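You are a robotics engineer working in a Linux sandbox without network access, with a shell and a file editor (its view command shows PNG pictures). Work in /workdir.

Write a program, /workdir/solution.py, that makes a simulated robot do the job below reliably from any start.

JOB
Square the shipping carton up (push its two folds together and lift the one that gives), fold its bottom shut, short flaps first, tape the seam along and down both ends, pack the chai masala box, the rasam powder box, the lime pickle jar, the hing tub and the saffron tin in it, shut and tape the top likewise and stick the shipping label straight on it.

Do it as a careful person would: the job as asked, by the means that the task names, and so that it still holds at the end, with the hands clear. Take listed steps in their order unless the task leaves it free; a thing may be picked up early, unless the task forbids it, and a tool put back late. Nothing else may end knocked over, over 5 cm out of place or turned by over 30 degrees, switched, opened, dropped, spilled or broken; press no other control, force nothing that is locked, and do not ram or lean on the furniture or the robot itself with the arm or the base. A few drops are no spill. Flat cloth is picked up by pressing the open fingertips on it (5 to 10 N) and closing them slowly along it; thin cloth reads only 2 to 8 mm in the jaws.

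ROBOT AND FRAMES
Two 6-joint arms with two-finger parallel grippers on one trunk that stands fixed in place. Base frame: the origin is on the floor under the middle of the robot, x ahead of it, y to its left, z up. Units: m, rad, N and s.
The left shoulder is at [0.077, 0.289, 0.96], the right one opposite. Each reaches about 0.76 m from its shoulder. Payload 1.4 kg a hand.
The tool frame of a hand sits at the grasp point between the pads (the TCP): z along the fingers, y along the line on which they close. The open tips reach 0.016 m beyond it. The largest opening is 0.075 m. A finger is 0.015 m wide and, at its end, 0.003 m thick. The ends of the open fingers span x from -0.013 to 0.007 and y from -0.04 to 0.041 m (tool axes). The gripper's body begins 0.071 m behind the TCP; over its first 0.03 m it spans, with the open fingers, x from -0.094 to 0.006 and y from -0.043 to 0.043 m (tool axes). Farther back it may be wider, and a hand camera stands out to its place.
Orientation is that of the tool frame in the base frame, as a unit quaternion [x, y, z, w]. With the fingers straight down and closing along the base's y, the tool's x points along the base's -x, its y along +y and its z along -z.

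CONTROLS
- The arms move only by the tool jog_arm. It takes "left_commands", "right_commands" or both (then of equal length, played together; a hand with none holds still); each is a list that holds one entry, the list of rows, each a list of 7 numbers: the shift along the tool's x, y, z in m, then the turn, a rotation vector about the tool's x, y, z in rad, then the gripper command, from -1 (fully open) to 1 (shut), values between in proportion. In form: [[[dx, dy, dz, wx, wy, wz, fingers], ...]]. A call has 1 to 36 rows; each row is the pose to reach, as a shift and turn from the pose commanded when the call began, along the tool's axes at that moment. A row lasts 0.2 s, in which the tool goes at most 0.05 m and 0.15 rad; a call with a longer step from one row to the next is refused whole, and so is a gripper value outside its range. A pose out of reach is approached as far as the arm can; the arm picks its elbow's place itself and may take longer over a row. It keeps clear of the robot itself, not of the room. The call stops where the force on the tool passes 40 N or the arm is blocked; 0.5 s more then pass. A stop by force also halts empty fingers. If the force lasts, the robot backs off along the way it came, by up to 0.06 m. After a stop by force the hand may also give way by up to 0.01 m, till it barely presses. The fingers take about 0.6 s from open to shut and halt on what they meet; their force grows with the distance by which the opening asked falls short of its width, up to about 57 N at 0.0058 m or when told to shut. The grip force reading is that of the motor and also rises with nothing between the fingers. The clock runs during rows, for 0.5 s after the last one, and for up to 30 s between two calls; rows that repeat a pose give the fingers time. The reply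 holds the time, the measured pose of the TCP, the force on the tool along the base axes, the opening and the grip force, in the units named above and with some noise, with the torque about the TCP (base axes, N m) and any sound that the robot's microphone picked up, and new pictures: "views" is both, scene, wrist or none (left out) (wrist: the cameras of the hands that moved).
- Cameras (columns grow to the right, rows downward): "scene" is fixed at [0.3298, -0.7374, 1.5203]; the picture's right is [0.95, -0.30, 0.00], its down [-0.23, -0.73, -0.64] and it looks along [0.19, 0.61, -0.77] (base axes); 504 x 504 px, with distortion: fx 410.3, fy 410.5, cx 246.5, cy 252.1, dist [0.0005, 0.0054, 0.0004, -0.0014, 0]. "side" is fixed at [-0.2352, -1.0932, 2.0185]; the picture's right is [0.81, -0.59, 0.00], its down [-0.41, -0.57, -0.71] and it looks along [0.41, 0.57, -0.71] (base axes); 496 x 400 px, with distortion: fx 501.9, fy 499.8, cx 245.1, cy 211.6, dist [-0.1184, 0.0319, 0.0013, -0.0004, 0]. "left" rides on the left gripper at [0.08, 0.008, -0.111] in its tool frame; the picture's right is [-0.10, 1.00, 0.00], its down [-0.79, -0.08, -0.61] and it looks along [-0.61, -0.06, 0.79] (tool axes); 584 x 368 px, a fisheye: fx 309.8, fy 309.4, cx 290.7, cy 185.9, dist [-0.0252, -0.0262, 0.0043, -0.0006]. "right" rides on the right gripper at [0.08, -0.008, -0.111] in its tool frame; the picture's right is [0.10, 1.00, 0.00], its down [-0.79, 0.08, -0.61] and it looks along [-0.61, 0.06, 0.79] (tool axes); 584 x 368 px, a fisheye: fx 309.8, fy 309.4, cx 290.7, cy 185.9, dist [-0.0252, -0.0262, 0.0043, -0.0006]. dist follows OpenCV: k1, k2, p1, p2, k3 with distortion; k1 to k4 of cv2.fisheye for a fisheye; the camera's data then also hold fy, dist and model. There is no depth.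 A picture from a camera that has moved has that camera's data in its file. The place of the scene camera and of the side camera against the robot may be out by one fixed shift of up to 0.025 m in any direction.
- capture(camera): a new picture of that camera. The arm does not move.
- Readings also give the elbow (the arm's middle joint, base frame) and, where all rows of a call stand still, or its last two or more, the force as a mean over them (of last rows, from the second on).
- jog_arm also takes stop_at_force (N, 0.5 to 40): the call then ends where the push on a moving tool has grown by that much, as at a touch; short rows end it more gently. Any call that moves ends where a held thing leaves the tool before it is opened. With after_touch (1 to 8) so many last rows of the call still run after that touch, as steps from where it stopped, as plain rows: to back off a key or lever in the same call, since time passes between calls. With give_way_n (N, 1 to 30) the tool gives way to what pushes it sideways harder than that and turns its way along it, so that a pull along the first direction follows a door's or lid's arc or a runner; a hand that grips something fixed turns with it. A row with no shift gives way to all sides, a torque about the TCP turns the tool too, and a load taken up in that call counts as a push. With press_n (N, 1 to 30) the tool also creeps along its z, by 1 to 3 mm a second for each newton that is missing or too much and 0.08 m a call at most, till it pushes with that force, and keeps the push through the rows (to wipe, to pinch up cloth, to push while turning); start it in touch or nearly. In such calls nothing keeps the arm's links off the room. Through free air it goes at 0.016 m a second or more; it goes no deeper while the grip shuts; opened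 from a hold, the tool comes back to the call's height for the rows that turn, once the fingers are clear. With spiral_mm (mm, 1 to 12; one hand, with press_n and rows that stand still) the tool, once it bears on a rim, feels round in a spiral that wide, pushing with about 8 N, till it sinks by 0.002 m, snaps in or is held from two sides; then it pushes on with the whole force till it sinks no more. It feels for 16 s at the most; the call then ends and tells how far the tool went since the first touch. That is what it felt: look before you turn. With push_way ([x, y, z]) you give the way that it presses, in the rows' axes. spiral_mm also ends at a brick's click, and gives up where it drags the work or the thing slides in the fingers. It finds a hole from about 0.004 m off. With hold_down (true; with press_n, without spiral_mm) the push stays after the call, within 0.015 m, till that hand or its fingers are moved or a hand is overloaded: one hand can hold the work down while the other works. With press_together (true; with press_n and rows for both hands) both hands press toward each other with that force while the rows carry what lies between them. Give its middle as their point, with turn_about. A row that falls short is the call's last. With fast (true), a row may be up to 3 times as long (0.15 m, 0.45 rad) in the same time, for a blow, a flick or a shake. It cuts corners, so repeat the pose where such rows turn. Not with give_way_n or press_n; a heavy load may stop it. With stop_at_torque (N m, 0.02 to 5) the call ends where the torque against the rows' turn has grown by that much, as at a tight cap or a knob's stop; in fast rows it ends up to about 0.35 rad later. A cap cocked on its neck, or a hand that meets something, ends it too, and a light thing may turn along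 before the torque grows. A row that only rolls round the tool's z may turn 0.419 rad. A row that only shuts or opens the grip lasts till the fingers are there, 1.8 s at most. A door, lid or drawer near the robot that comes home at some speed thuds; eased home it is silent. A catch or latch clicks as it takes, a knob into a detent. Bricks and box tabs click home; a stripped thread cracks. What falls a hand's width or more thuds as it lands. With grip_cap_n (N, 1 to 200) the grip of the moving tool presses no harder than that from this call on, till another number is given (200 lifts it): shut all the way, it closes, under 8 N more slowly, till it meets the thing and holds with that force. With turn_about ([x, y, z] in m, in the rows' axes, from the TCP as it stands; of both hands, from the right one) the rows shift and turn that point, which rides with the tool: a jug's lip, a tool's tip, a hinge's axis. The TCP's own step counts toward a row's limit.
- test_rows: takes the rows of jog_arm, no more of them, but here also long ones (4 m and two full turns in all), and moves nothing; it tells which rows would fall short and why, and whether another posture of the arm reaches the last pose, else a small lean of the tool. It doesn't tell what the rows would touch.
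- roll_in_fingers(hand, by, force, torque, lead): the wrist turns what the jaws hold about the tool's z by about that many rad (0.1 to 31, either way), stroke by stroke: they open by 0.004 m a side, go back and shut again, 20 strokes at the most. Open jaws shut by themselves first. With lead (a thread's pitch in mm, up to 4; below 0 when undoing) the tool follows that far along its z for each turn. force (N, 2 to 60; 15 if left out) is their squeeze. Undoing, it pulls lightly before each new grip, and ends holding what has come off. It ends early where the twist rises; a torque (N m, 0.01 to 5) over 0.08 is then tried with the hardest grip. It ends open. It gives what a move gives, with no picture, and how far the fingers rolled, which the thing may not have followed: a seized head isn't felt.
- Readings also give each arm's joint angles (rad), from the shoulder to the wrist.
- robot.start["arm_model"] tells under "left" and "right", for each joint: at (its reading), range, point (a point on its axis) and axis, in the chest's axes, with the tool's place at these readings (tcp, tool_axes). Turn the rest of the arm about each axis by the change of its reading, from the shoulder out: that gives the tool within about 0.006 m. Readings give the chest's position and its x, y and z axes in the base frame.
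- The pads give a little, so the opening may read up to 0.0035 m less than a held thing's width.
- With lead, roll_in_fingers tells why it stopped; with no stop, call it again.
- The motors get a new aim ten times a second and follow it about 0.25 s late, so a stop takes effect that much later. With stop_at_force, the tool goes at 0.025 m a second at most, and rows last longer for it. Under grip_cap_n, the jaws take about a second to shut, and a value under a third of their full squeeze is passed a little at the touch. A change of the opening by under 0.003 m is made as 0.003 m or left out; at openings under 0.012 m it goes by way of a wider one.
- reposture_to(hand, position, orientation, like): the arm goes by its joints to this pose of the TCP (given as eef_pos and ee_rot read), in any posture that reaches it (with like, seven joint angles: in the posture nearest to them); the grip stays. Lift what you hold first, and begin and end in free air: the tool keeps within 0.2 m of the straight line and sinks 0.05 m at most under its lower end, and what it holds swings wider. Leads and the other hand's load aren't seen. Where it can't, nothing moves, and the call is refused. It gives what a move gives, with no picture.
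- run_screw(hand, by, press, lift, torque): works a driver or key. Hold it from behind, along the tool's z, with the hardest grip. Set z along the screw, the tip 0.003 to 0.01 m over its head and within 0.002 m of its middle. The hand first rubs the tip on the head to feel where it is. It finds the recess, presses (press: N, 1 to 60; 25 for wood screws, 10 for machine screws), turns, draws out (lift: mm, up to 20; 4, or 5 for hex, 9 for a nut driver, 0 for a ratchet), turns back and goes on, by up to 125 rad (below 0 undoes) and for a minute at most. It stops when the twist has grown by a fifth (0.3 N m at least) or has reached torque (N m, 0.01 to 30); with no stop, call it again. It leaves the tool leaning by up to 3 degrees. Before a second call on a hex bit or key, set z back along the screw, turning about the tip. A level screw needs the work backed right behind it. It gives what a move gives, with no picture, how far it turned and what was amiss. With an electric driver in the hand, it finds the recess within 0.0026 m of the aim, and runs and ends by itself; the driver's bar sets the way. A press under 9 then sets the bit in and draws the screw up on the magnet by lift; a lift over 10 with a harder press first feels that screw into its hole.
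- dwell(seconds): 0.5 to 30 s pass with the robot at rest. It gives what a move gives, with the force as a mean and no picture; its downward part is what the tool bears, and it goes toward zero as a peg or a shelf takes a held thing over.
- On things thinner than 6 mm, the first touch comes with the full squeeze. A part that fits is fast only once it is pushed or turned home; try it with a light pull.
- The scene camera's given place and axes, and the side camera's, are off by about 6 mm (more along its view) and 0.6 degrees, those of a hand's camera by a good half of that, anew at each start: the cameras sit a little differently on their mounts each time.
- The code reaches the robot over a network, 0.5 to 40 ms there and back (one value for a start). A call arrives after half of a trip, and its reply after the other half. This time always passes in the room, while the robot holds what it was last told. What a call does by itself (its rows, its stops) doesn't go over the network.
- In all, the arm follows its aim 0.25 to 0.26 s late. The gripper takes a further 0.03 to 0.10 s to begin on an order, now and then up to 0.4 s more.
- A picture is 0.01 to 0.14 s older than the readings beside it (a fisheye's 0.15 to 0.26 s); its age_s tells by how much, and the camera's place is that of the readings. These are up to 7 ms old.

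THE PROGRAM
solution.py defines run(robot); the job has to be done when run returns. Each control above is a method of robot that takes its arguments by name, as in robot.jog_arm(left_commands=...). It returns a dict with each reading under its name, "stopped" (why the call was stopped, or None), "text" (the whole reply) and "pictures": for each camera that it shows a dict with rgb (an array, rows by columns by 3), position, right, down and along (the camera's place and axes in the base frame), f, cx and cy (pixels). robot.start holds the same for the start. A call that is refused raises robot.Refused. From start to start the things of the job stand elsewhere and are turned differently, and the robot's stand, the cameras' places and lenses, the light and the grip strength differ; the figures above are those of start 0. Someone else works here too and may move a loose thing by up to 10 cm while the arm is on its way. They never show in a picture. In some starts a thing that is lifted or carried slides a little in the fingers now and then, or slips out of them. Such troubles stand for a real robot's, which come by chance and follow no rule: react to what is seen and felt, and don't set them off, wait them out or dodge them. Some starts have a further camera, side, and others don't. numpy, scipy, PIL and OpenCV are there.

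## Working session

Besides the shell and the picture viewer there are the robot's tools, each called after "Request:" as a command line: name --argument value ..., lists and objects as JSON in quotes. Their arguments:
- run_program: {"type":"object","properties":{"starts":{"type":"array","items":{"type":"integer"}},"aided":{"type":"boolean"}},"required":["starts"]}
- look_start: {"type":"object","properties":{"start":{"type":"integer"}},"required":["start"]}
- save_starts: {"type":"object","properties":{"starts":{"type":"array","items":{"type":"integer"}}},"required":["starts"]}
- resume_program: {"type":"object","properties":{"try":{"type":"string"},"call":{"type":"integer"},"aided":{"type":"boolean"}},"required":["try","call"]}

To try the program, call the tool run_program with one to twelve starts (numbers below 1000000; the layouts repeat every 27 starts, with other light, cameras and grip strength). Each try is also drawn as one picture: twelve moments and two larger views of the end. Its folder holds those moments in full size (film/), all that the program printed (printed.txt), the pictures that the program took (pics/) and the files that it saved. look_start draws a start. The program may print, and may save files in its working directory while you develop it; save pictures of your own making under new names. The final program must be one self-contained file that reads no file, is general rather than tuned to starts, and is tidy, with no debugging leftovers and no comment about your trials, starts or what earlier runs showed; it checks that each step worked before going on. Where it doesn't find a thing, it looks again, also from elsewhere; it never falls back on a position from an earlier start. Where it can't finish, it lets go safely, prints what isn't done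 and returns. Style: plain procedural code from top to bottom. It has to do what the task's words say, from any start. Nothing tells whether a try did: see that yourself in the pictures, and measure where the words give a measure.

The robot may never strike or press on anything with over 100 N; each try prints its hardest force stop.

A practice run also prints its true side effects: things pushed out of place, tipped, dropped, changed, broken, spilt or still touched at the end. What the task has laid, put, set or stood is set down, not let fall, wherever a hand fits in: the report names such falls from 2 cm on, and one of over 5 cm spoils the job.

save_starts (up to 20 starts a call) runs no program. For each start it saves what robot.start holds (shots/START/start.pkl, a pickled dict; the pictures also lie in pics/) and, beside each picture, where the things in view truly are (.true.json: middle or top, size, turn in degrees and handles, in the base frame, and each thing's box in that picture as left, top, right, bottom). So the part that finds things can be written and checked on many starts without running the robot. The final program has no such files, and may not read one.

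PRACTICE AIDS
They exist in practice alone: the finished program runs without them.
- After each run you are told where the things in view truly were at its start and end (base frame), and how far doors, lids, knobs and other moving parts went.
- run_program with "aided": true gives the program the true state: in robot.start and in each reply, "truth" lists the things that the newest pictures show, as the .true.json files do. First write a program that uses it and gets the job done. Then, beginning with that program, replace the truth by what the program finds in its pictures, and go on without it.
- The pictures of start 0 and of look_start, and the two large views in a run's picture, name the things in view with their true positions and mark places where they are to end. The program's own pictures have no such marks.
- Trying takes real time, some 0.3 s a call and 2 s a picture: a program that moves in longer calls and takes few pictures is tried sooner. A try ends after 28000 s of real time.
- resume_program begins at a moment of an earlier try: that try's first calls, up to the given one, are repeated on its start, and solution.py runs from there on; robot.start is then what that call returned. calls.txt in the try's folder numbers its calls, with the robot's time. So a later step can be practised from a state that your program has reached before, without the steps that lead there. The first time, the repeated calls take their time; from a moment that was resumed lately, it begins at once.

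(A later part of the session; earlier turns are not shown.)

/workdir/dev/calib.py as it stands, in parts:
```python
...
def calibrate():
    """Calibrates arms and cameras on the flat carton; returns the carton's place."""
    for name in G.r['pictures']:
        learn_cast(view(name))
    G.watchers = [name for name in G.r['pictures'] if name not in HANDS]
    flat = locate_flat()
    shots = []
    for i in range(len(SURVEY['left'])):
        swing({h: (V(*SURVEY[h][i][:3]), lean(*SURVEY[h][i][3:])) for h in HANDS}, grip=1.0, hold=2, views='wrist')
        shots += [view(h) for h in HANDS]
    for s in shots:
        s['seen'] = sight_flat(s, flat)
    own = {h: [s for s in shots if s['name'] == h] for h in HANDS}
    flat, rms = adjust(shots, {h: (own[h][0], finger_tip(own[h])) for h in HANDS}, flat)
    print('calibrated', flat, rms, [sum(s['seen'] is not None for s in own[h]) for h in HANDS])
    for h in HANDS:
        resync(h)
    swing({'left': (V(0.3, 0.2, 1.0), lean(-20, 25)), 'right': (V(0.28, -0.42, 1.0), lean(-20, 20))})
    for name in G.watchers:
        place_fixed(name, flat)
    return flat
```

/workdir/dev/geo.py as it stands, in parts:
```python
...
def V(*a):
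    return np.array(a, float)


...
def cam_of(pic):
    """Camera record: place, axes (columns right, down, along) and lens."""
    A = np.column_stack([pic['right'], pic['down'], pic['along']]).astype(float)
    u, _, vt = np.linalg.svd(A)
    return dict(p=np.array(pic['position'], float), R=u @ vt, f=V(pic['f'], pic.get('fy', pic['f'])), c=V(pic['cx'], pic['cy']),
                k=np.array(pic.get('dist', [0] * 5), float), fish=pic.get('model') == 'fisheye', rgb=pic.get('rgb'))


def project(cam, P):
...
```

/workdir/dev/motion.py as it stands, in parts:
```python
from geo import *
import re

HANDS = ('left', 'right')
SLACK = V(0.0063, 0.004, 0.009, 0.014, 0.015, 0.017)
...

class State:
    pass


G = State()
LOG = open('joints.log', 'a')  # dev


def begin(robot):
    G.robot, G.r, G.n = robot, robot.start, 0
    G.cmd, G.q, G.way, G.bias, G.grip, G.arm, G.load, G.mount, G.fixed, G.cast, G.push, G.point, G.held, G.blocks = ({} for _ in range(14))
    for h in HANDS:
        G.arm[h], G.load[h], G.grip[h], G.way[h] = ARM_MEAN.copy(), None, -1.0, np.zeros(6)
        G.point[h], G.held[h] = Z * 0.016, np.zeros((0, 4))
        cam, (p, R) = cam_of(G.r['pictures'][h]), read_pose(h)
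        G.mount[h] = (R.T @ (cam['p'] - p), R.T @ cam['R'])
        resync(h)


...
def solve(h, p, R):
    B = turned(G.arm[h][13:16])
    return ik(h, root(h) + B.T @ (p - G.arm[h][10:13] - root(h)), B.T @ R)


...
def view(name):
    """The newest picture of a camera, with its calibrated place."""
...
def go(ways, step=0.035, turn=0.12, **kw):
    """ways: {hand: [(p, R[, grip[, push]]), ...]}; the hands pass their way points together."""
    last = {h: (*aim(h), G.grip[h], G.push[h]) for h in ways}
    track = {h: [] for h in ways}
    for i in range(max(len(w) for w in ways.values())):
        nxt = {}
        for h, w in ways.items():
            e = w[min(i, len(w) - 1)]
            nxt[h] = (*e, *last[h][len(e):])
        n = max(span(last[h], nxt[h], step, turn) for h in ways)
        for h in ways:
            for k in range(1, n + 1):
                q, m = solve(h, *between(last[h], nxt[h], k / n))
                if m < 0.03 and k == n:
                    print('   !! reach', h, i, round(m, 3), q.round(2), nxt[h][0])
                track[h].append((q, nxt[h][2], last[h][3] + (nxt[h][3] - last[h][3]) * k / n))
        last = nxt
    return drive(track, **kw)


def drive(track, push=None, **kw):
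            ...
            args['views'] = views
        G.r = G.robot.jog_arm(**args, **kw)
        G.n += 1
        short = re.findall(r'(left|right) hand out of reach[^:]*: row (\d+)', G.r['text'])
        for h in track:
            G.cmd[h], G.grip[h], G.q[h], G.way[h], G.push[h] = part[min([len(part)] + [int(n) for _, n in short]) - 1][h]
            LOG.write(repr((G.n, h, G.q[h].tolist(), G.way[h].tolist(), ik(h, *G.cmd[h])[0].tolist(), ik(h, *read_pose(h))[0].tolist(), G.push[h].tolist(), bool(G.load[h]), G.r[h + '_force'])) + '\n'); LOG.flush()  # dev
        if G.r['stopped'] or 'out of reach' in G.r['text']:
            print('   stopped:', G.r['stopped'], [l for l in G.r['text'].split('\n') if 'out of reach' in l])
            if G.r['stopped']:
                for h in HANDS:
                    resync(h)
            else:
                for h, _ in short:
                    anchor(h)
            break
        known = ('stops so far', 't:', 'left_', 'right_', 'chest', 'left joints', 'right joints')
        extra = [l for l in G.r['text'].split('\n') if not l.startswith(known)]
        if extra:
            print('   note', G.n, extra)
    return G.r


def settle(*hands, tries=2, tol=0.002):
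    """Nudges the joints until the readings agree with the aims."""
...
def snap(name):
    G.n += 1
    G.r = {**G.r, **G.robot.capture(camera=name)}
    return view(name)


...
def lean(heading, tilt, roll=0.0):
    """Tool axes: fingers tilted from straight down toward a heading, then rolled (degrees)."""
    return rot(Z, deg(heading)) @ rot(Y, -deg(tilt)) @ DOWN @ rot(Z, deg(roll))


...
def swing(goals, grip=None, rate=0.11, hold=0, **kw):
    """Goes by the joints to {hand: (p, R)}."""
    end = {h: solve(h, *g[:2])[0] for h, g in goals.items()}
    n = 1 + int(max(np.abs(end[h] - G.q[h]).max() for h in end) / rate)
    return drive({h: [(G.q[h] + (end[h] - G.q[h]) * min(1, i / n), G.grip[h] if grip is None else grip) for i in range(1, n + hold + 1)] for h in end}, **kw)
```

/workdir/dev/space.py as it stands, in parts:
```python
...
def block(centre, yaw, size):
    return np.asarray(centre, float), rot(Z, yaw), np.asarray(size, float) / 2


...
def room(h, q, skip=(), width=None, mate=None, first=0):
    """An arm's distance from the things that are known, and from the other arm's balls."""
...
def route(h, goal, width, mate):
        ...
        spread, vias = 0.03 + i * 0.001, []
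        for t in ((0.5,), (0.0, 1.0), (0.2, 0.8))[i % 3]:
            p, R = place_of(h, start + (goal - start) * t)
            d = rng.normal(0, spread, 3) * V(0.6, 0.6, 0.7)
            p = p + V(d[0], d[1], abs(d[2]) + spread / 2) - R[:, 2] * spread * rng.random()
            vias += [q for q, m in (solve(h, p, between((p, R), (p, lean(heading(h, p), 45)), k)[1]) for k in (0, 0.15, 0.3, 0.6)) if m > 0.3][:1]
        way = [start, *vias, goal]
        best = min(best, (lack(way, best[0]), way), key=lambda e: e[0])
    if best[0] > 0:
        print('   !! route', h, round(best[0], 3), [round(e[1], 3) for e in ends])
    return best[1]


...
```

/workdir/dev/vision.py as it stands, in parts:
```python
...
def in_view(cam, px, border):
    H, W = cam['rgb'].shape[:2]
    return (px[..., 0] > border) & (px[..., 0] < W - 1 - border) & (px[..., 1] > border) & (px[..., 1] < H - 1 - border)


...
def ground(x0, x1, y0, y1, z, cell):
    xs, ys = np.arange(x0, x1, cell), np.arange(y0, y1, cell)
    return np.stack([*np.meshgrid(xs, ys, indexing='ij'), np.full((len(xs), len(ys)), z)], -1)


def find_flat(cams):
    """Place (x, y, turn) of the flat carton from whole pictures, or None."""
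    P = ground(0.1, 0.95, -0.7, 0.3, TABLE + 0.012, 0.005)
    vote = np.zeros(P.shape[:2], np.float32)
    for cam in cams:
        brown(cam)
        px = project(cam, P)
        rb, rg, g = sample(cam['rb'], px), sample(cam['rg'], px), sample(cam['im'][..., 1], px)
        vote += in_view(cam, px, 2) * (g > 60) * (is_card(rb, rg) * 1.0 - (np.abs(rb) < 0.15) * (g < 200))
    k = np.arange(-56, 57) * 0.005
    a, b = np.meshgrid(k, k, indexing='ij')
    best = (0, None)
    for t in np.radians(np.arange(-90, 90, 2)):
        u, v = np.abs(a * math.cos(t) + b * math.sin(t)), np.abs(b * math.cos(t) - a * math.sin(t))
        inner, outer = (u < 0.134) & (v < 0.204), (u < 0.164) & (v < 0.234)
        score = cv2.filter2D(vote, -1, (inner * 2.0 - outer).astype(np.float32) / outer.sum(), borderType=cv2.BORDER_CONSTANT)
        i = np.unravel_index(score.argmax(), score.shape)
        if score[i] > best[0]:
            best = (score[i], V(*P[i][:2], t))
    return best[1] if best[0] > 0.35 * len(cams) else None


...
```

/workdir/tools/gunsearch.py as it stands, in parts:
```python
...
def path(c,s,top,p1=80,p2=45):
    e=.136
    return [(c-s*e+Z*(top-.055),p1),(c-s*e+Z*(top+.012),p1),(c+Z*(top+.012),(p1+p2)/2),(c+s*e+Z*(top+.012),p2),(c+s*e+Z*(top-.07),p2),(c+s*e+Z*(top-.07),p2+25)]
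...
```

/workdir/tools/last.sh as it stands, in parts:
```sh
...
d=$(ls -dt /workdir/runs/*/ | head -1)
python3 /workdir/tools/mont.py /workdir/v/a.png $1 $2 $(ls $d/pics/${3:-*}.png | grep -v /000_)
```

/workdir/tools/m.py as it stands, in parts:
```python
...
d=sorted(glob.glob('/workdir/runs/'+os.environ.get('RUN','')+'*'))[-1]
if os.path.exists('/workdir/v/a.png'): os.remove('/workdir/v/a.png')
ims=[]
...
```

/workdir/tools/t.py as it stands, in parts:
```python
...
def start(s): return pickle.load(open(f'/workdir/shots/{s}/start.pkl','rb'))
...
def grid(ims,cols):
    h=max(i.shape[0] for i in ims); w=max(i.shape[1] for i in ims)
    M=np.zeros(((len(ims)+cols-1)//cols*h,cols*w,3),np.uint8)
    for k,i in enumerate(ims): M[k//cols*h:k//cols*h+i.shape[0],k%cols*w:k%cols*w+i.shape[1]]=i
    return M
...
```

```bash
cd /workdir; for r in 016 017 018 019 020; do echo "#### $r"; cat runs/${r}_start5/solution.py 2>/dev/null; done | head -170; cat runs/020_start5/printed.txt | cut -c1-220
```

```text
#### 016
import sys; sys.path.insert(0, '/workdir/dev')
from dbg import *
def run(robot):
    restore(robot,'011_start5','cal')
    f=G.flat; A=rot(Z,f[2]); W=lambda x,y,z: V(f[0],f[1],TABLE)+A@V(x,y,z)
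    RL=rot(Y,deg(-12))@lean(-90,25,-90); RR=lean(90,3,90)
    swing({'left':tip(W(0,.217,.1),RL),'right':tip(W(0,-.22,.1),RR)})
    go({'left':[tip(W(0,.217,.012),RL)],'right':[tip(W(0,-.22,.012),RR)]}); settle('left','right')
    go({'left':[tip(W(0,.21,0),RL)]*3,'right':[tip(W(0,-.215,.007),RR)]*3},step=0.005,push={'left':V(0,0,-5)})
    go({'right':[tip(W(0,-.203,.007),RR)]*3},step=0.005,push={'right':V(0,4,0)})
    bear({'left':V(0,-9,-6),'right':V(0,9,0)},rows=5)
    go({'right':[tip(W(0,-.203,0.035),RR)]*2},step=0.005,views='scene')
    for F in (12,15,18,21,24,27,30,33):
        bear({'left':V(0,-F,-6),'right':V(0,F,-1)},views='scene')
        report('right')
        angles(f'push {F}')
        if max(t.get('now',0) for n,t in things().items() if n.endswith(('left wall','right wall')))>5: break
        if max(np.linalg.norm(pose(h)[0]-aim(h)[0]) for h in HANDS)>0.03: return
    bear({'left':V(0,-4,-4),'right':V(0,5,0)},rows=4)
    RR=lean(70,30,70)
    def arc(t,r=0.165):
        a=deg(t); return tip(W(0,-.03-r*math.cos(a)-0.006*math.sin(a),.004+r*math.sin(a)-0.006*math.cos(a)),RR)
    go({'right':[arc(t,0.17) for t in (20,30,45)]},step=0.015,push={'right':V(0,1,0)},views='scene'); report('right'); angles('45')
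    go({'right':[arc(t,0.155) for t in (60,75)]},step=0.015,push={'right':V(0,0,0)},views='scene'); report('right'); angles('75')
    go({'right':[arc(t,0.15) for t in (90,)]},step=0.015,views='scene'); report('right'); angles('90')
    ckpt('sq90')
    go({'right':[arc(t,0.15) for t in (75,60)]},step=0.015,views='scene'); report('right'); angles('back 60')
    dwell(3); snap('scene'); angles('wait')
    go({'right':[arc(t,0.15) for t in (75,90,105)]},step=0.015,views='scene'); report('right'); angles('105')
    go({'right':[arc(t,0.15) for t in (90,75,60)]},step=0.015,views='scene'); report('right'); angles('back 60')
    dwell(3); snap('side'); angles('wait')
#### 017
import sys; sys.path.insert(0, '/workdir/dev')
from dbg import *
def run(robot):
    restore(robot,'011_start5','cal')
    f=G.flat; A=rot(Z,f[2]); W=lambda x,y,z: V(f[0],f[1],TABLE)+A@V(x,y,z)
    RL=rot(Y,deg(-12))@lean(-90,25,-90); RR=lean(90,3,90)
    swing({'left':tip(W(0,.217,.1),RL),'right':tip(W(0,-.22,.1),RR)})
    go({'left':[tip(W(0,.217,.012),RL)],'right':[tip(W(0,-.22,.012),RR)]}); settle('left','right')
    go({'left':[tip(W(0,.21,0),RL)]*3,'right':[tip(W(0,-.215,.007),RR)]*3},step=0.005,push={'left':V(0,0,-5)})
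    go({'right':[tip(W(0,-.203,.007),RR)]*3},step=0.005,push={'right':V(0,4,0)})
    bear({'left':V(0,-9,-6),'right':V(0,9,0)},rows=5)
    go({'right':[tip(W(0,-.203,0.035),RR)]*2},step=0.005)
    bear({'left':V(0,-28,-6),'right':V(0,28,-1)},rows=8,views='scene'); angles('crack')
    bear({'left':V(0,-13,-5),'right':V(0,13,-1)},rows=4,views='scene'); angles('13')
    RR2=lean(80,27,80)
    def at(t,ph,b,sl=0,sr=0):
        B=V(0,b,.004); u=V(0,math.cos(deg(ph)),math.sin(deg(ph))); a=deg(180-t+ph); w=V(0,math.cos(a),math.sin(a)); n=V(0,w[2],-w[1])
        pl=B+.24*u+sl*w+n*0.007 if sl else B+.243*u-Z*.004
        pr=B+(.17-sr)*w-n*0.007*min(1,t/60)+w*0.003*max(0,1-t/60)
        k=min(1,t/60)
        return {'left':tip(W(*pl),RL),'right':tip(W(*pr),between((X,RR),(X,RR2),k)[1])}
    def path(L,F,down=0):
        S=[at(*x) for x in L]; d=unit(S[-1]['left'][0]-S[-1]['right'][0])
        go({h:[s[h] for s in S] for h in HANDS},step=0.012,push={'left':-F*d-Z*down,'right':F*d},views='scene')
        tl,tr=[pose(h)[0]+pose(h)[1][:,2]*.016 for h in HANDS]
        angles(f'{L[-1]} AC {np.linalg.norm(tl-tr):.3f} aim {np.linalg.norm(S[-1]["left"][0]+S[-1]["left"][1][:,2]*.016-S[-1]["right"][0]-S[-1]["right"][1][:,2]*.016):.3f}')
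    path([(20,0,-.035),(30,0,-.04)],11,5)
    path([(45,0,-.05),(60,0,-.06)],7,4)
    path([(75,0,-.07,0,.01)],4,2)
    ckpt('s75')
    path([(85,5,-.07,0.012,.012),(100,20,-.07,.012,.012)],3)
    path([(110,30,-.07,0.012,.012),(120,40,-.07,.012,.012)],3)
    snap('side')
    path([(100,20,-.07,0.012,.012),(90,0,-.07,.012,.012)],0)
    go({'left':[(aim('left')[0]+V(0,.04,.02),RL)],'right':[(aim('right')[0]+V(0,-.09,.02),RR2)]},views='scene'); angles('free')
    dwell(10); snap('side'); angles('free')
    ckpt('sq')
#### 018
import sys; sys.path.insert(0, '/workdir/dev')
from dbg import *
def wall(): return max(t.get('now',0) for n,t in things().items() if n.endswith(('left wall','right wall')))
def run(robot):
    restore(robot,'011_start5','cal')
    f=G.flat.copy(); A=rot(Z,f[2]); W=lambda x,y,z: V(f[0],f[1],TABLE)+A@V(x,y,z)
    first=True
    for ll,rl,hz in ((35,-15,.004),(35,30,.008),(35,30,.011),(25,-15,.004),(35,-28,.002),(42,-15,.004)):
        RL=rot(Y,deg(-10))@lean(-90,ll,-90); RR=rot(Y,deg(-8))@lean(90,rl,90)
        if first: swing({'left':tip(W(0,.222,.1),RL),'right':tip(W(0,-.222,.1),RR)}); first=False
        go({'left':[tip(W(0,.217,.012),RL)],'right':[tip(W(0,-.222,hz+.005),RR)]}); settle('left','right')
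        go({'left':[tip(W(0,.208,0),RL)]*3,'right':[tip(W(0,-.215,hz),RR)]*3},step=0.005,push={'left':V(0,0,-5)})
        go({'right':[tip(W(0,-.207,hz),RR)]*3},step=0.005,push={'right':V(0,3,0),'left':V(0,-3,-5)})
        bear({'left':V(0,-8,-6),'right':V(0,7,0)},rows=4)
        go({'right':[tip(W(0,-.207,0.028+hz),RR)]*2},step=0.005,views='scene')
        for F in (10,13,16,19,22,25,28):
            bear({'left':V(0,-F,-6),'right':V(0,F,-1)},views='scene')
            if wall()>5: break
            if max(np.linalg.norm(pose(h)[0]-aim(h)[0]) for h in HANDS)>0.03: print('slipped'); break
        angles(f'{ll} {rl} {hz} F={F}'); report('left'); report('right')
        bear({'left':V(0,-3,-4),'right':V(0,3,0)})
        go({'right':[tip(W(0,-.207,hz),RR)]*2},step=0.008)
        go({'left':[tip(W(0,.225,.02),RL)],'right':[tip(W(0,-.225,.02),RR)]},push={'left':0*Z,'right':0*Z},views='scene')
        T=things(); print('    rest',wall())
        b=T['shipping carton back wall']; f[:2]=V(*b['centre'][:2])+V(0.001,.085+.004)
#### 019
import sys; sys.path.insert(0, '/workdir/dev')
from dbg import *
def wall(): return max(t.get('now',0) for n,t in things().items() if n.endswith(('left wall','right wall')))
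def run(robot):
    restore(robot,'011_start5','cal')
    f=G.flat.copy(); A=rot(Z,f[2]); W=lambda x,y,z: V(f[0],f[1],TABLE)+A@V(x,y,z)
    first=True
    for ll,rl,hz in ((22,-12,.001),(12,-12,.001),(22,-4,.001),(12,25,.009),(22,-22,.001)):
        RL=rot(Y,deg(-12))@lean(-90,ll,-90); RR=rot(Y,deg(-5))@lean(90,rl,90)
        if first: swing({'left':tip(W(0,.222,.1),RL),'right':tip(W(0,-.222,.1),RR)}); first=False
        go({'left':[tip(W(0,.217,.012),RL)],'right':[tip(W(0,-.225,hz+.005),RR)]}); settle('left','right')
        go({'left':[tip(W(0,.208,0),RL)]*3,'right':[tip(W(0,-.215,hz),RR)]*3},step=0.005,push={'left':V(0,0,-5)})
        go({'right':[tip(W(0,-.207,hz),RR)]*3},step=0.005,push={'right':V(0,3,0),'left':V(0,-3,-5)})
        bear({'left':V(0,-8,-6),'right':V(0,7,0)},rows=4,views='wrist')
        go({'right':[tip(W(0,-.207,0.028+hz),RR)]*2},step=0.005,views='scene'); angles('lifted')
        for F in (10,13,16,19,22,25,28):
            bear({'left':V(0,-F,-6),'right':V(0,F,-1)},views='scene')
            if wall()>5: break
            if max(np.linalg.norm(pose(h)[0]-aim(h)[0]) for h in HANDS)>0.03: print('slipped'); break
        angles(f'{ll} {rl} {hz} F={F}'); report('left'); report('right')
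        bear({'left':V(0,-3,-4),'right':V(0,3,0)})
        go({'right':[tip(W(0,-.207,hz),RR)]*2},step=0.008)
        go({'left':[tip(W(0,.225,.02),RL)],'right':[tip(W(0,-.225,.02),RR)]},push={'left':0*Z,'right':0*Z},views='scene')
        T=things(); print('    rest',wall())
        if 'shipping carton' in T: f[:2]=V(*T['shipping carton']['centre'][:2])+V(0.001,-.085+.004)
#### 020
import sys; sys.path.insert(0, '/workdir/dev')
from dbg import *
def run(robot):
    restore(robot,'011_start5','cal')
    f=G.flat; A=rot(Z,f[2]); W=lambda x,y,z: V(f[0],f[1],TABLE)+A@V(x,y,z)
    RL=rot(Y,deg(-12))@lean(-90,15,-90); RR=rot(Y,deg(-5))@lean(90,-8,90); hz=.001
    swing({'left':tip(W(0,.217,.1),RL),'right':tip(W(0,-.22,.1),RR)})
    go({'left':[tip(W(0,.217,.012),RL)],'right':[tip(W(0,-.225,hz+.005),RR)]}); settle('left','right')
    go({'left':[tip(W(0,.208,0),RL)]*3,'right':[tip(W(0,-.215,hz),RR)]*3},step=0.005,push={'left':V(0,0,-5)})
    go({'right':[tip(W(0,-.207,hz),RR)]*3},step=0.005,push={'right':V(0,3,0),'left':V(0,-3,-5)})
    bear({'left':V(0,-8,-6),'right':V(0,8,0)},rows=4)
    go({'right':[tip(W(0,-.207,0.035),RR)]*2},step=0.005)
    bear({'left':V(0,-29,-6),'right':V(0,29,-1)},rows=8,views='scene'); angles('crack')
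    bear({'left':V(0,-14,-5),'right':V(0,14,-1)},rows=4,views='scene'); angles('13')
    RR2=lean(80,27,80); RL2=rot(Y,deg(-15))@lean(-90,30,-90)
    def at(t,ph,b,sl=0,sr=0):
        B=V(0,b,.004); u=V(0,math.cos(deg(ph)),math.sin(deg(ph))); a=deg(180-t+ph); w=V(0,math.cos(a),math.sin(a)); n=V(0,w[2],-w[1])
        pl=B+.24*u+sl*w+n*0.007 if sl else B+.243*u-Z*.004
        pr=B+(.17-sr)*w-n*0.007*min(1,t/60)+w*0.003*max(0,1-t/60)
        k=np.clip((t-15)/60,0,1)
        return {'left':tip(W(*pl),between((X,RL),(X,RL2),np.clip((t-45)/40,0,1))[1]),'right':tip(W(*pr),between((X,RR),(X,RR2),k)[1])}
    def path(L,F,down=0):
        S=[at(*x) for x in L]; d=unit(S[-1]['left'][0]-S[-1]['right'][0])
        go({h:[s[h] for s in S] for h in HANDS},step=0.012,push={'left':-F*d-Z*down,'right':F*d},views='scene')
        tl,tr=[pose(h)[0]+pose(h)[1][:,2]*.016 for h in HANDS]
        angles(f'{L[-1]} AC {np.linalg.norm(tl-tr):.3f} aim {np.linalg.norm(S[-1]["left"][0]+S[-1]["left"][1][:,2]*.016-S[-1]["right"][0]-S[-1]["right"][1][:,2]*.016):.3f}')
    path([(20,0,-.035),(30,0,-.04)],11,5)
    path([(45,0,-.05),(60,0,-.06)],7,4)
    path([(75,0,-.07,0,.01)],4,2)
    ckpt('s75')
    path([(85,5,-.07,0.012,.012),(100,20,-.07,.012,.012)],3)
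    path([(110,30,-.07,0.012,.012),(120,40,-.07,.012,.012)],3)
    snap('side')
    path([(100,20,-.07,0.012,.012),(90,0,-.07,.012,.012)],0)
    go({'left':[(aim('left')[0]+V(0,.04,.02),RL2)],'right':[(aim('right')[0]+V(0,-.09,.02),RR2)]},views='scene'); angles('free')
    dwell(10); snap('side'); angles('free')
    ckpt('sq')
[22 52s] crack back T=0 back wall=166 left B=0 left T=0 left wall=15 right B=-0 right wall=14 carton:[0.477, -0.104, 0.742] yaw -90.0 tilt 0
[23 53s] 13 back T=0 back wall=165 left B=0 left T=0 left wall=15 right B=-0 right wall=15 carton:[0.478, -0.104, 0.742] yaw -90.0 tilt 0
[24 55s] (30, 0, -0.04) AC 0.386 aim 0.403 back T=0 back wall=149 front B=0 left B=0 left T=0 left wall=31 right B=-0 right wall=31 carton:[0.477, -0.105, 0.742] yaw -90.0 tilt 0
[25 57s] (60, 0, -0.06) AC 0.344 aim 0.365 back T=0 back wall=115 front B=0 left B=0 left T=0 left wall=65 right B=-0 right wall=65 carton:[0.48, -0.13, 0.743] yaw -91.0 tilt 1
[26 58s] (75, 0, -0.07, 0, 0.01) AC 0.330 aim 0.331 back T=0 back wall=108 front B=0 left B=0 left T=0 left wall=72 right B=-0 right wall=72 carton:[0.48, -0.131, 0.743] yaw -91.0 tilt 1
== ckpt s75 call 26
[27 61s] (100, 20, -0.07, 0.012, 0.012) AC 0.261 aim 0.271 back T=0 back wall=82 front B=0 left B=0 left T=0 left wall=98 right B=-0 right wall=98 carton:[0.48, -0.148, 0.8] yaw -90.0 tilt 19
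[28 63s] (120, 40, -0.07, 0.012, 0.012) AC 0.211 aim 0.223 back T=0 back wall=59 front B=0 left B=0 left T=0 left wall=121 right B=-0 right wall=121 carton:[0.491, -0.17, 0.843] yaw -84.0 tilt 44
[30 67s] (90, 0, -0.07, 0.012, 0.012) AC 0.287 aim 0.293 back T=0 back wall=94 left B=0 left T=0 left wall=86 right B=-0 right T=-0 right wall=86 carton:[0.482, -0.132, 0.742] yaw -91.0 tilt 0
[31 68s] free back T=0 back wall=129 left B=0 left T=0 left wall=51 right B=-0 right T=-0 right wall=51 carton:[0.482, -0.132, 0.742] yaw -91.0 tilt 0
[33 78s] free back B=0 back T=0 back wall=131 left B=0 left T=0 left wall=49 right T=-0 right wall=49 carton:[0.482, -0.132, 0.742] yaw -91.0 tilt 0
== ckpt sq call 33
```

View /workdir/start0/pics/000_scene.png

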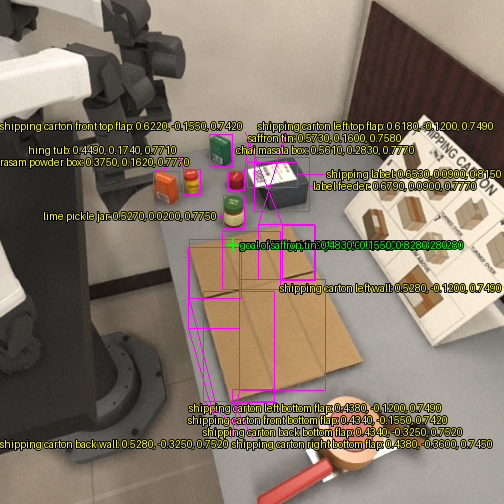

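```bash
cd /workdir; cat > tools/s1.py <<'E'
import sys; sys.path.insert(0,'/workdir/tools')
from t import *
from vision import *
ims=[]
for s in range(27):
    S=start(s); cam=cam_of(S['pictures']['side'])
    P=ground(.15,1.0,-.9,.5,.745,.004)[::-1,::-1]
    px=project(cam,P).astype(np.float32)
    im=cv2.remap(cam['rgb'][...,::-1].copy(),px[...,0],px[...,1],cv2.INTER_LINEAR)
    for x in (.3,.5,.7): im[int((1-x)/.004),::4]=(0,255,0)
    for y in (-.6,-.3,0,.3): im[::4,int((.5-y)/.004)]=(0,255,0)
    cv2.putText(im,str(s),(3,16),0,.6,(0,255,255),2); ims.append(im)
cv2.imwrite('/workdir/v/a.png',grid(ims,5))
E
python3 tools/s1.py
```

```text
(no output)
```

View /workdir/v/a.png

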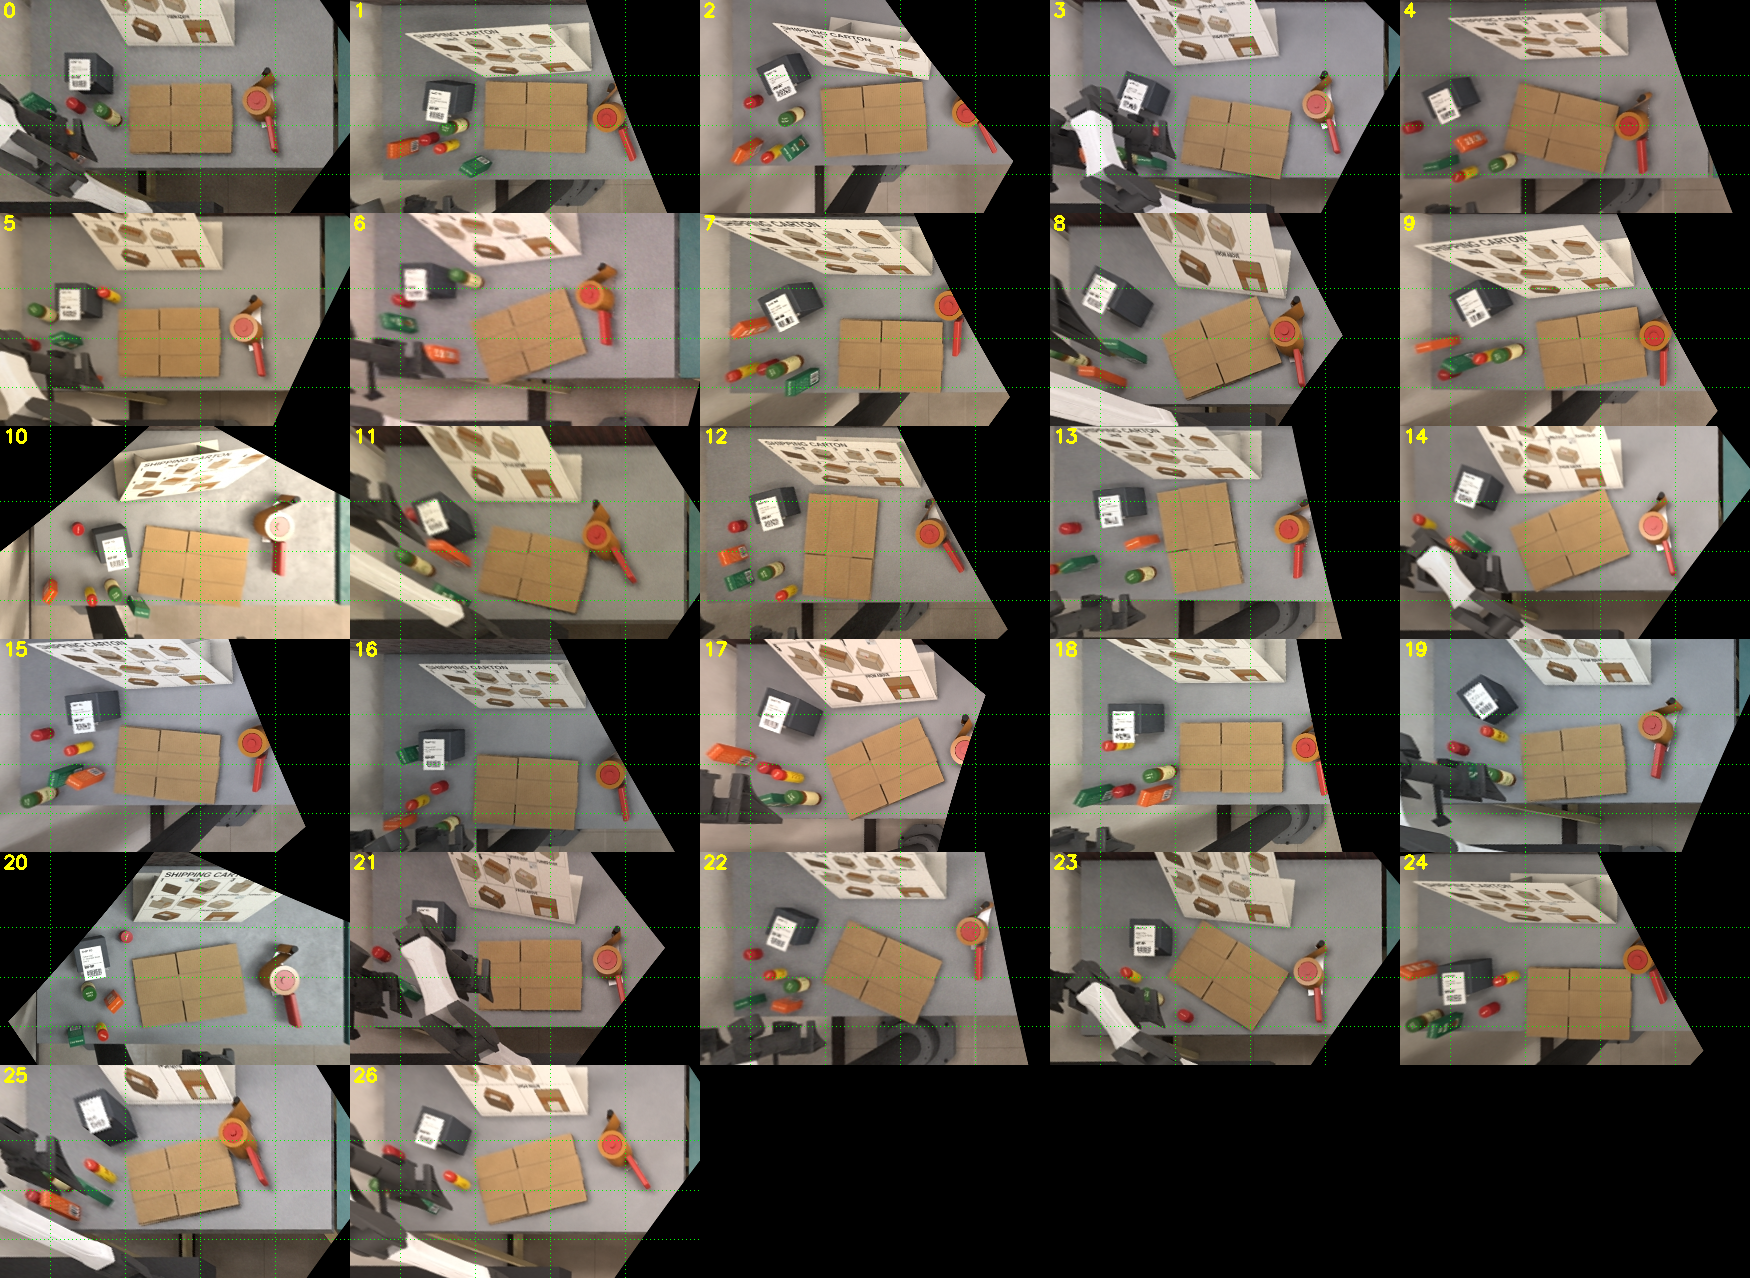

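```bash
cd /workdir; cat > tools/s1.py <<'E'
import sys; sys.path.insert(0,'/workdir/tools')
from t import *
from vision import *
class R_: start=start(5)
begin(R_)
G.blocks={'wall':block((.5,.46,1),0,(2,.1,2)),'low':block((.6,-.2,.7),0,(.8,1.4,.26)),'poster':block((.85,-.2,.9),0,(.4,.8,.3)),'stand':block((0,0,.68),0,(.32,.9,.41)),'mast':block((-.02,0,1.2),0,(.1,.1,.7))}
ims=[]
for h in HANDS:
    g=np.percentile([start(s)['pictures'][h]['rgb'].mean(2) for s in range(30)],80,axis=0); mask=cv2.dilate((g<75).astype(np.uint8),np.ones((15,15)))
    ims.append(np.dstack([g.astype(np.uint8)]*2+[mask*255]))
    cam=cam_of(R_.start['pictures'][h])
    P=(ground(.28,.75,-.06,.41,.78,.03) if h=='left' else np.vstack([ground(.28,.85,-.75,-.38,.78,.035).reshape(-1,3),ground(.68,.85,-.45,0,.75,.04).reshape(-1,3)])).reshape(-1,3)
    rng=np.random.default_rng(1); C=[]
    while len(C)<1500:
        e=(round(rng.uniform(.15,.5),2),round(rng.uniform(-.05,.33) if h=='left' else rng.uniform(-.65,-.2),2),round(rng.uniform(.93,1.12),2),int(rng.integers(-12,13)*10),int(rng.integers(-1,7)*10),int(rng.integers(-11,12)*10))
        p,R=V(*e[:3]),lean(*e[3:]); q,m=solve(h,p,R)
        if m<.25 or room(h,q)<.04 or abs(q[5])>1.3: continue
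        cam['p'],cam['R']=eye(h,p,R); px=project(cam,P); ok=in_view(cam,px,22)&((P-cam['p'])@cam['R'][:,2]>0); i=np.clip(px,0,(583,367)).astype(int)
        ok&=mask[i[:,1],i[:,0]]==0; d=P-cam['p']; n=np.linalg.norm(d,axis=1)
        C.append((e,ok*np.clip(-d[:,2]/n,0,.75)/np.maximum(n,.35)*.35,d/n[:,None]))
    pick=[0,1,2]
    def val(L):
        I=sum(C[i][1][:,None,None]*(np.eye(3)-C[i][2][:,:,None]*C[i][2][:,None,:]) for i in L)
        return np.log(np.linalg.det(I+np.eye(3)*.05)).mean()
    for it in range(9):
        k=it%3; pick[k]=max(range(len(C)),key=lambda i: val(pick[:k]+[i]+pick[k+1:]))
    print(h,[C[i][0] for i in pick],val(pick),np.bincount(sum((C[i][1]>0)*1 for i in pick)),[solve(h,V(*C[i][0][:3]),lean(*C[i][0][3:]))[0].round(1) for i in pick])
    print([ (round(room(h,solve(h,V(*e[:3]),lean(*e[3:]))[0]),3)) for e in __import__('calib').SURVEY[h]])
cv2.imwrite('/workdir/v/a.png',grid(ims,2))
E
python3 tools/s1.py
```

```text
left [(0.27, 0.11, 0.97, -50, 20, -50), (0.48, 0.25, 0.95, -50, 10, 10), (0.43, 0.1, 0.97, -60, 10, -100)] -1.5977011993316208 [  1  40 142  73] [array([ 0.6, -0.1,  2. ,  0.9,  1.5,  0.6]), array([ 0.2,  0.6,  1.2,  1.3,  1.5, -0.9]), array([0.4, 0.5, 1.2, 1.3, 1.5, 1.1])]
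[np.float64(0.027), np.float64(0.074), np.float64(0.061), np.float64(0.068), np.float64(0.067), np.float64(0.05), np.float64(0.065), np.float64(0.063), np.float64(0.088)]
right [(0.48, -0.53, 1.0, -50, 40, -100), (0.46, -0.27, 1.04, -40, 30, 10), (0.22, -0.64, 0.97, -20, 20, -10)] -2.1968712817709357 [  0  19 148  80] [array([-0.3,  0.3,  1.6,  0.6,  1.9, -1.3]), array([0.1, 0.3, 1.3, 1.2, 2. , 0.9]), array([-1.1,  0.3,  1.6,  1.1,  1.3, -0.9])]
[np.float64(0.057), np.float64(0.151), np.float64(0.057), np.float64(0.061), np.float64(0.061), np.float64(0.12), np.float64(0.036), np.float64(0.04), np.float64(0.053)]
```

View /workdir/v/a.png

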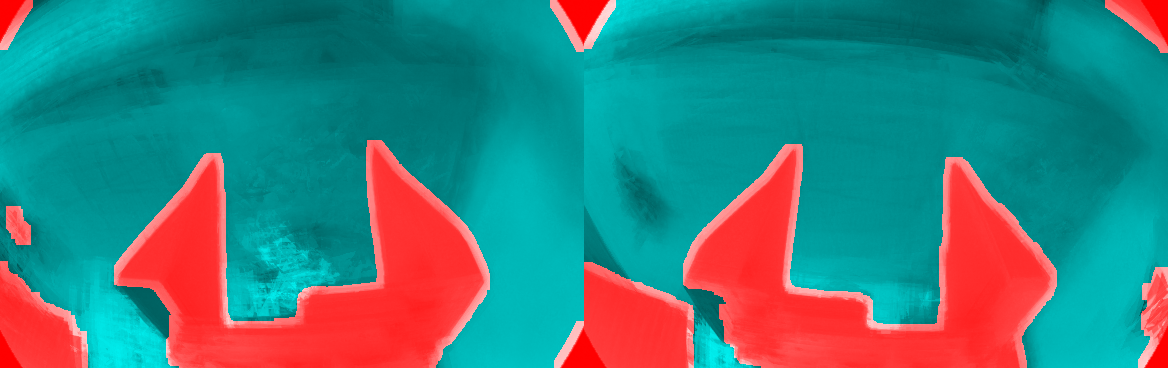

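```bash
cd /workdir; mkdir -p src data; cp dev/{geo,motion,space,vision,calib}.py src/; cd src
python3 - <<'E'
import re
s=open('motion.py').read()
s=s.replace('''class State:
    pass


G = State()
LOG = open('joints.log', 'a')  # dev
''','''G = SimpleNamespace()


class Trouble(Exception):
    """A step that could not be done."""


def log(*a):  # dev
    G.__dict__.get('say', print)(*a)  # dev
''')
s=s.replace('import re\n','import re\nfrom types import SimpleNamespace\n')
s=s.replace("G.robot, G.r, G.n = robot, robot.start, 0","G.robot, G.r = robot, robot.start")
s=re.sub(r' *G\.n \+= 1\n','',s)
s=re.sub(r' *LOG\.write.*\n','',s)
s=s.replace('''                if m < 0.03 and k == n:
                    print('   !! reach', h, i, round(m, 3), q.round(2), nxt[h][0])
''','''                if m < 0.03 and k == n: log('   !! reach', h, i, round(m, 3), q.round(2), nxt[h][0])  # dev
''')
s=s.replace('''            print('   stopped:', G.r['stopped'], [l for l in G.r['text'].split('\\n') if 'out of reach' in l])
''','')
a=s.index("        known = ('stops"); b=s.index("    return G.r\n\n\ndef settle")
s=s[:a]+s[b:]
open('motion.py','w').write(s)
s=open('space.py').read()
s=s.replace('''    if best[0] > 0:
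        print('   !! route', h, round(best[0], 3), [round(e[1], 3) for e in ends])
''','''    if best[0] > 0: log('   !! route', h, round(best[0], 3), [round(e[1], 3) for e in ends])  # dev
''')
open('space.py','w').write(s)
s=open('calib.py').read()
s=s.replace("print('calibrated'","log('calibrated'")
open('calib.py','w').write(s)
E
cat > harness.py <<'E'
"""Development harness: wraps the robot, logs to log.txt, keeps the truth apart from the program, saves checkpoints."""
from motion import *
import pickle, glob, time, os, traceback
class Spy:
    def __init__(s,robot,n=0):
        s.robot,s.n,s.T,s.seen,s.t,s.pic=robot,n,{},{},0,0; s.Refused=robot.Refused; s.f=open('log.txt','a'); s.start=s.take(robot.start)
    def take(s,r):
        r=dict(r); t=r.pop('truth',None) or []
        for x in (t.get('things',t) if isinstance(t,dict) else t): s.T[x['name']]=x; s.seen[x['name']]=s.n
        s.t=r.get('t',s.t); return r
    def say(s,*a):
        s.f.write(f'[{s.n} {s.t:.0f}s] '+' '.join(f'{x:.4g}' if isinstance(x,float) else str(x) for x in a)+'\n'); s.f.flush()
    def __getattr__(s,name):
        fn=getattr(s.robot,name)
        def call(**kw):
            r=fn(**kw); s.n+=1; r=s.take(r)
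            known=('stops so far','t:','left_','right_','chest','left joints','right joints')
            extra=[l for l in r['text'].split('\n') if not l.startswith(known)] if name!='capture' else []
            if extra or r.get('stopped'): s.say('   >>',r.get('stopped') or '',' | '.join(extra)[:260])
            return r
        return call
def attach(robot,run=None,name=None):
    if run:
        d=pickle.load(open(glob.glob(f'/workdir/runs/{run}/ck_{name}.pkl')[0],'rb')); spy=Spy(robot,d.pop('_n')); spy.T={**d.pop('_T'),**spy.T}
        G.__dict__.update(d); G.robot=spy
    else: spy=Spy(robot)
    G.say=spy.say; G.spy=spy
    return spy
def ckpt(name):
    d={k:v for k,v in G.__dict__.items() if k not in('robot','say','spy')}; d['_n']=G.spy.n; d['_T']=G.spy.T
    pickle.dump(d,open(f'ck_{name}.pkl','wb')); log('== ckpt',name)
def slim(cam): return {k:v for k,v in cam.items() if k in('p','R','f','c','k','fish','rgb','name')}
def dump(name,**d):
    d['T']=dict(G.spy.T); d['seen']={k:G.spy.n-v for k,v in G.spy.seen.items()}; d['cast']=G.cast; pickle.dump(d,open(f'd_{name}.pkl','wb'))
E
cd ..; cat > solution.py <<'E'
import sys; sys.path.insert(0, '/workdir/src')
from calib import *
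from harness import *
OVER={'left':[(0.43, 0.1, 0.97, -60, 10, -100),(0.27, 0.11, 0.97, -50, 20, -50),(0.48, 0.25, 0.95, -50, 10, 10)],
      'right':[(0.48, -0.53, 1.0, -50, 40, -100),(0.22, -0.64, 0.97, -20, 20, -10),(0.46, -0.27, 1.04, -40, 30, 10)]}
def run(robot):
    begin(attach(robot)); T0=dict(G.spy.T)
    flat=calibrate(); G.flat=flat; shots=[view(n) for n in G.watchers if n in G.r['pictures']]; shots=[snap(n) for n in G.watchers]
    for i in range(3):
        swing({h:(V(*OVER[h][i][:3]),lean(*OVER[h][i][3:])) for h in HANDS},grip=-1.0,hold=2,views='wrist'); shots+=[view(h) for h in HANDS]
    dump('over',cams=[slim(c) for c in shots],flat=flat,T0=T0,fixed=G.fixed); ckpt('over')
E
cat > tools/lg.sh <<'E'
#!/bin/bash
# lg.sh run [grep pattern]
for d in $(ls -d /workdir/runs/$1* | sort -t t -k3 -n); do echo "## $(basename $d)"; grep -E "${2:-.}" $d/log.txt | cut -c1-${W:-190}; done
E
chmod +x tools/lg.sh
```

```text
(no output)
```

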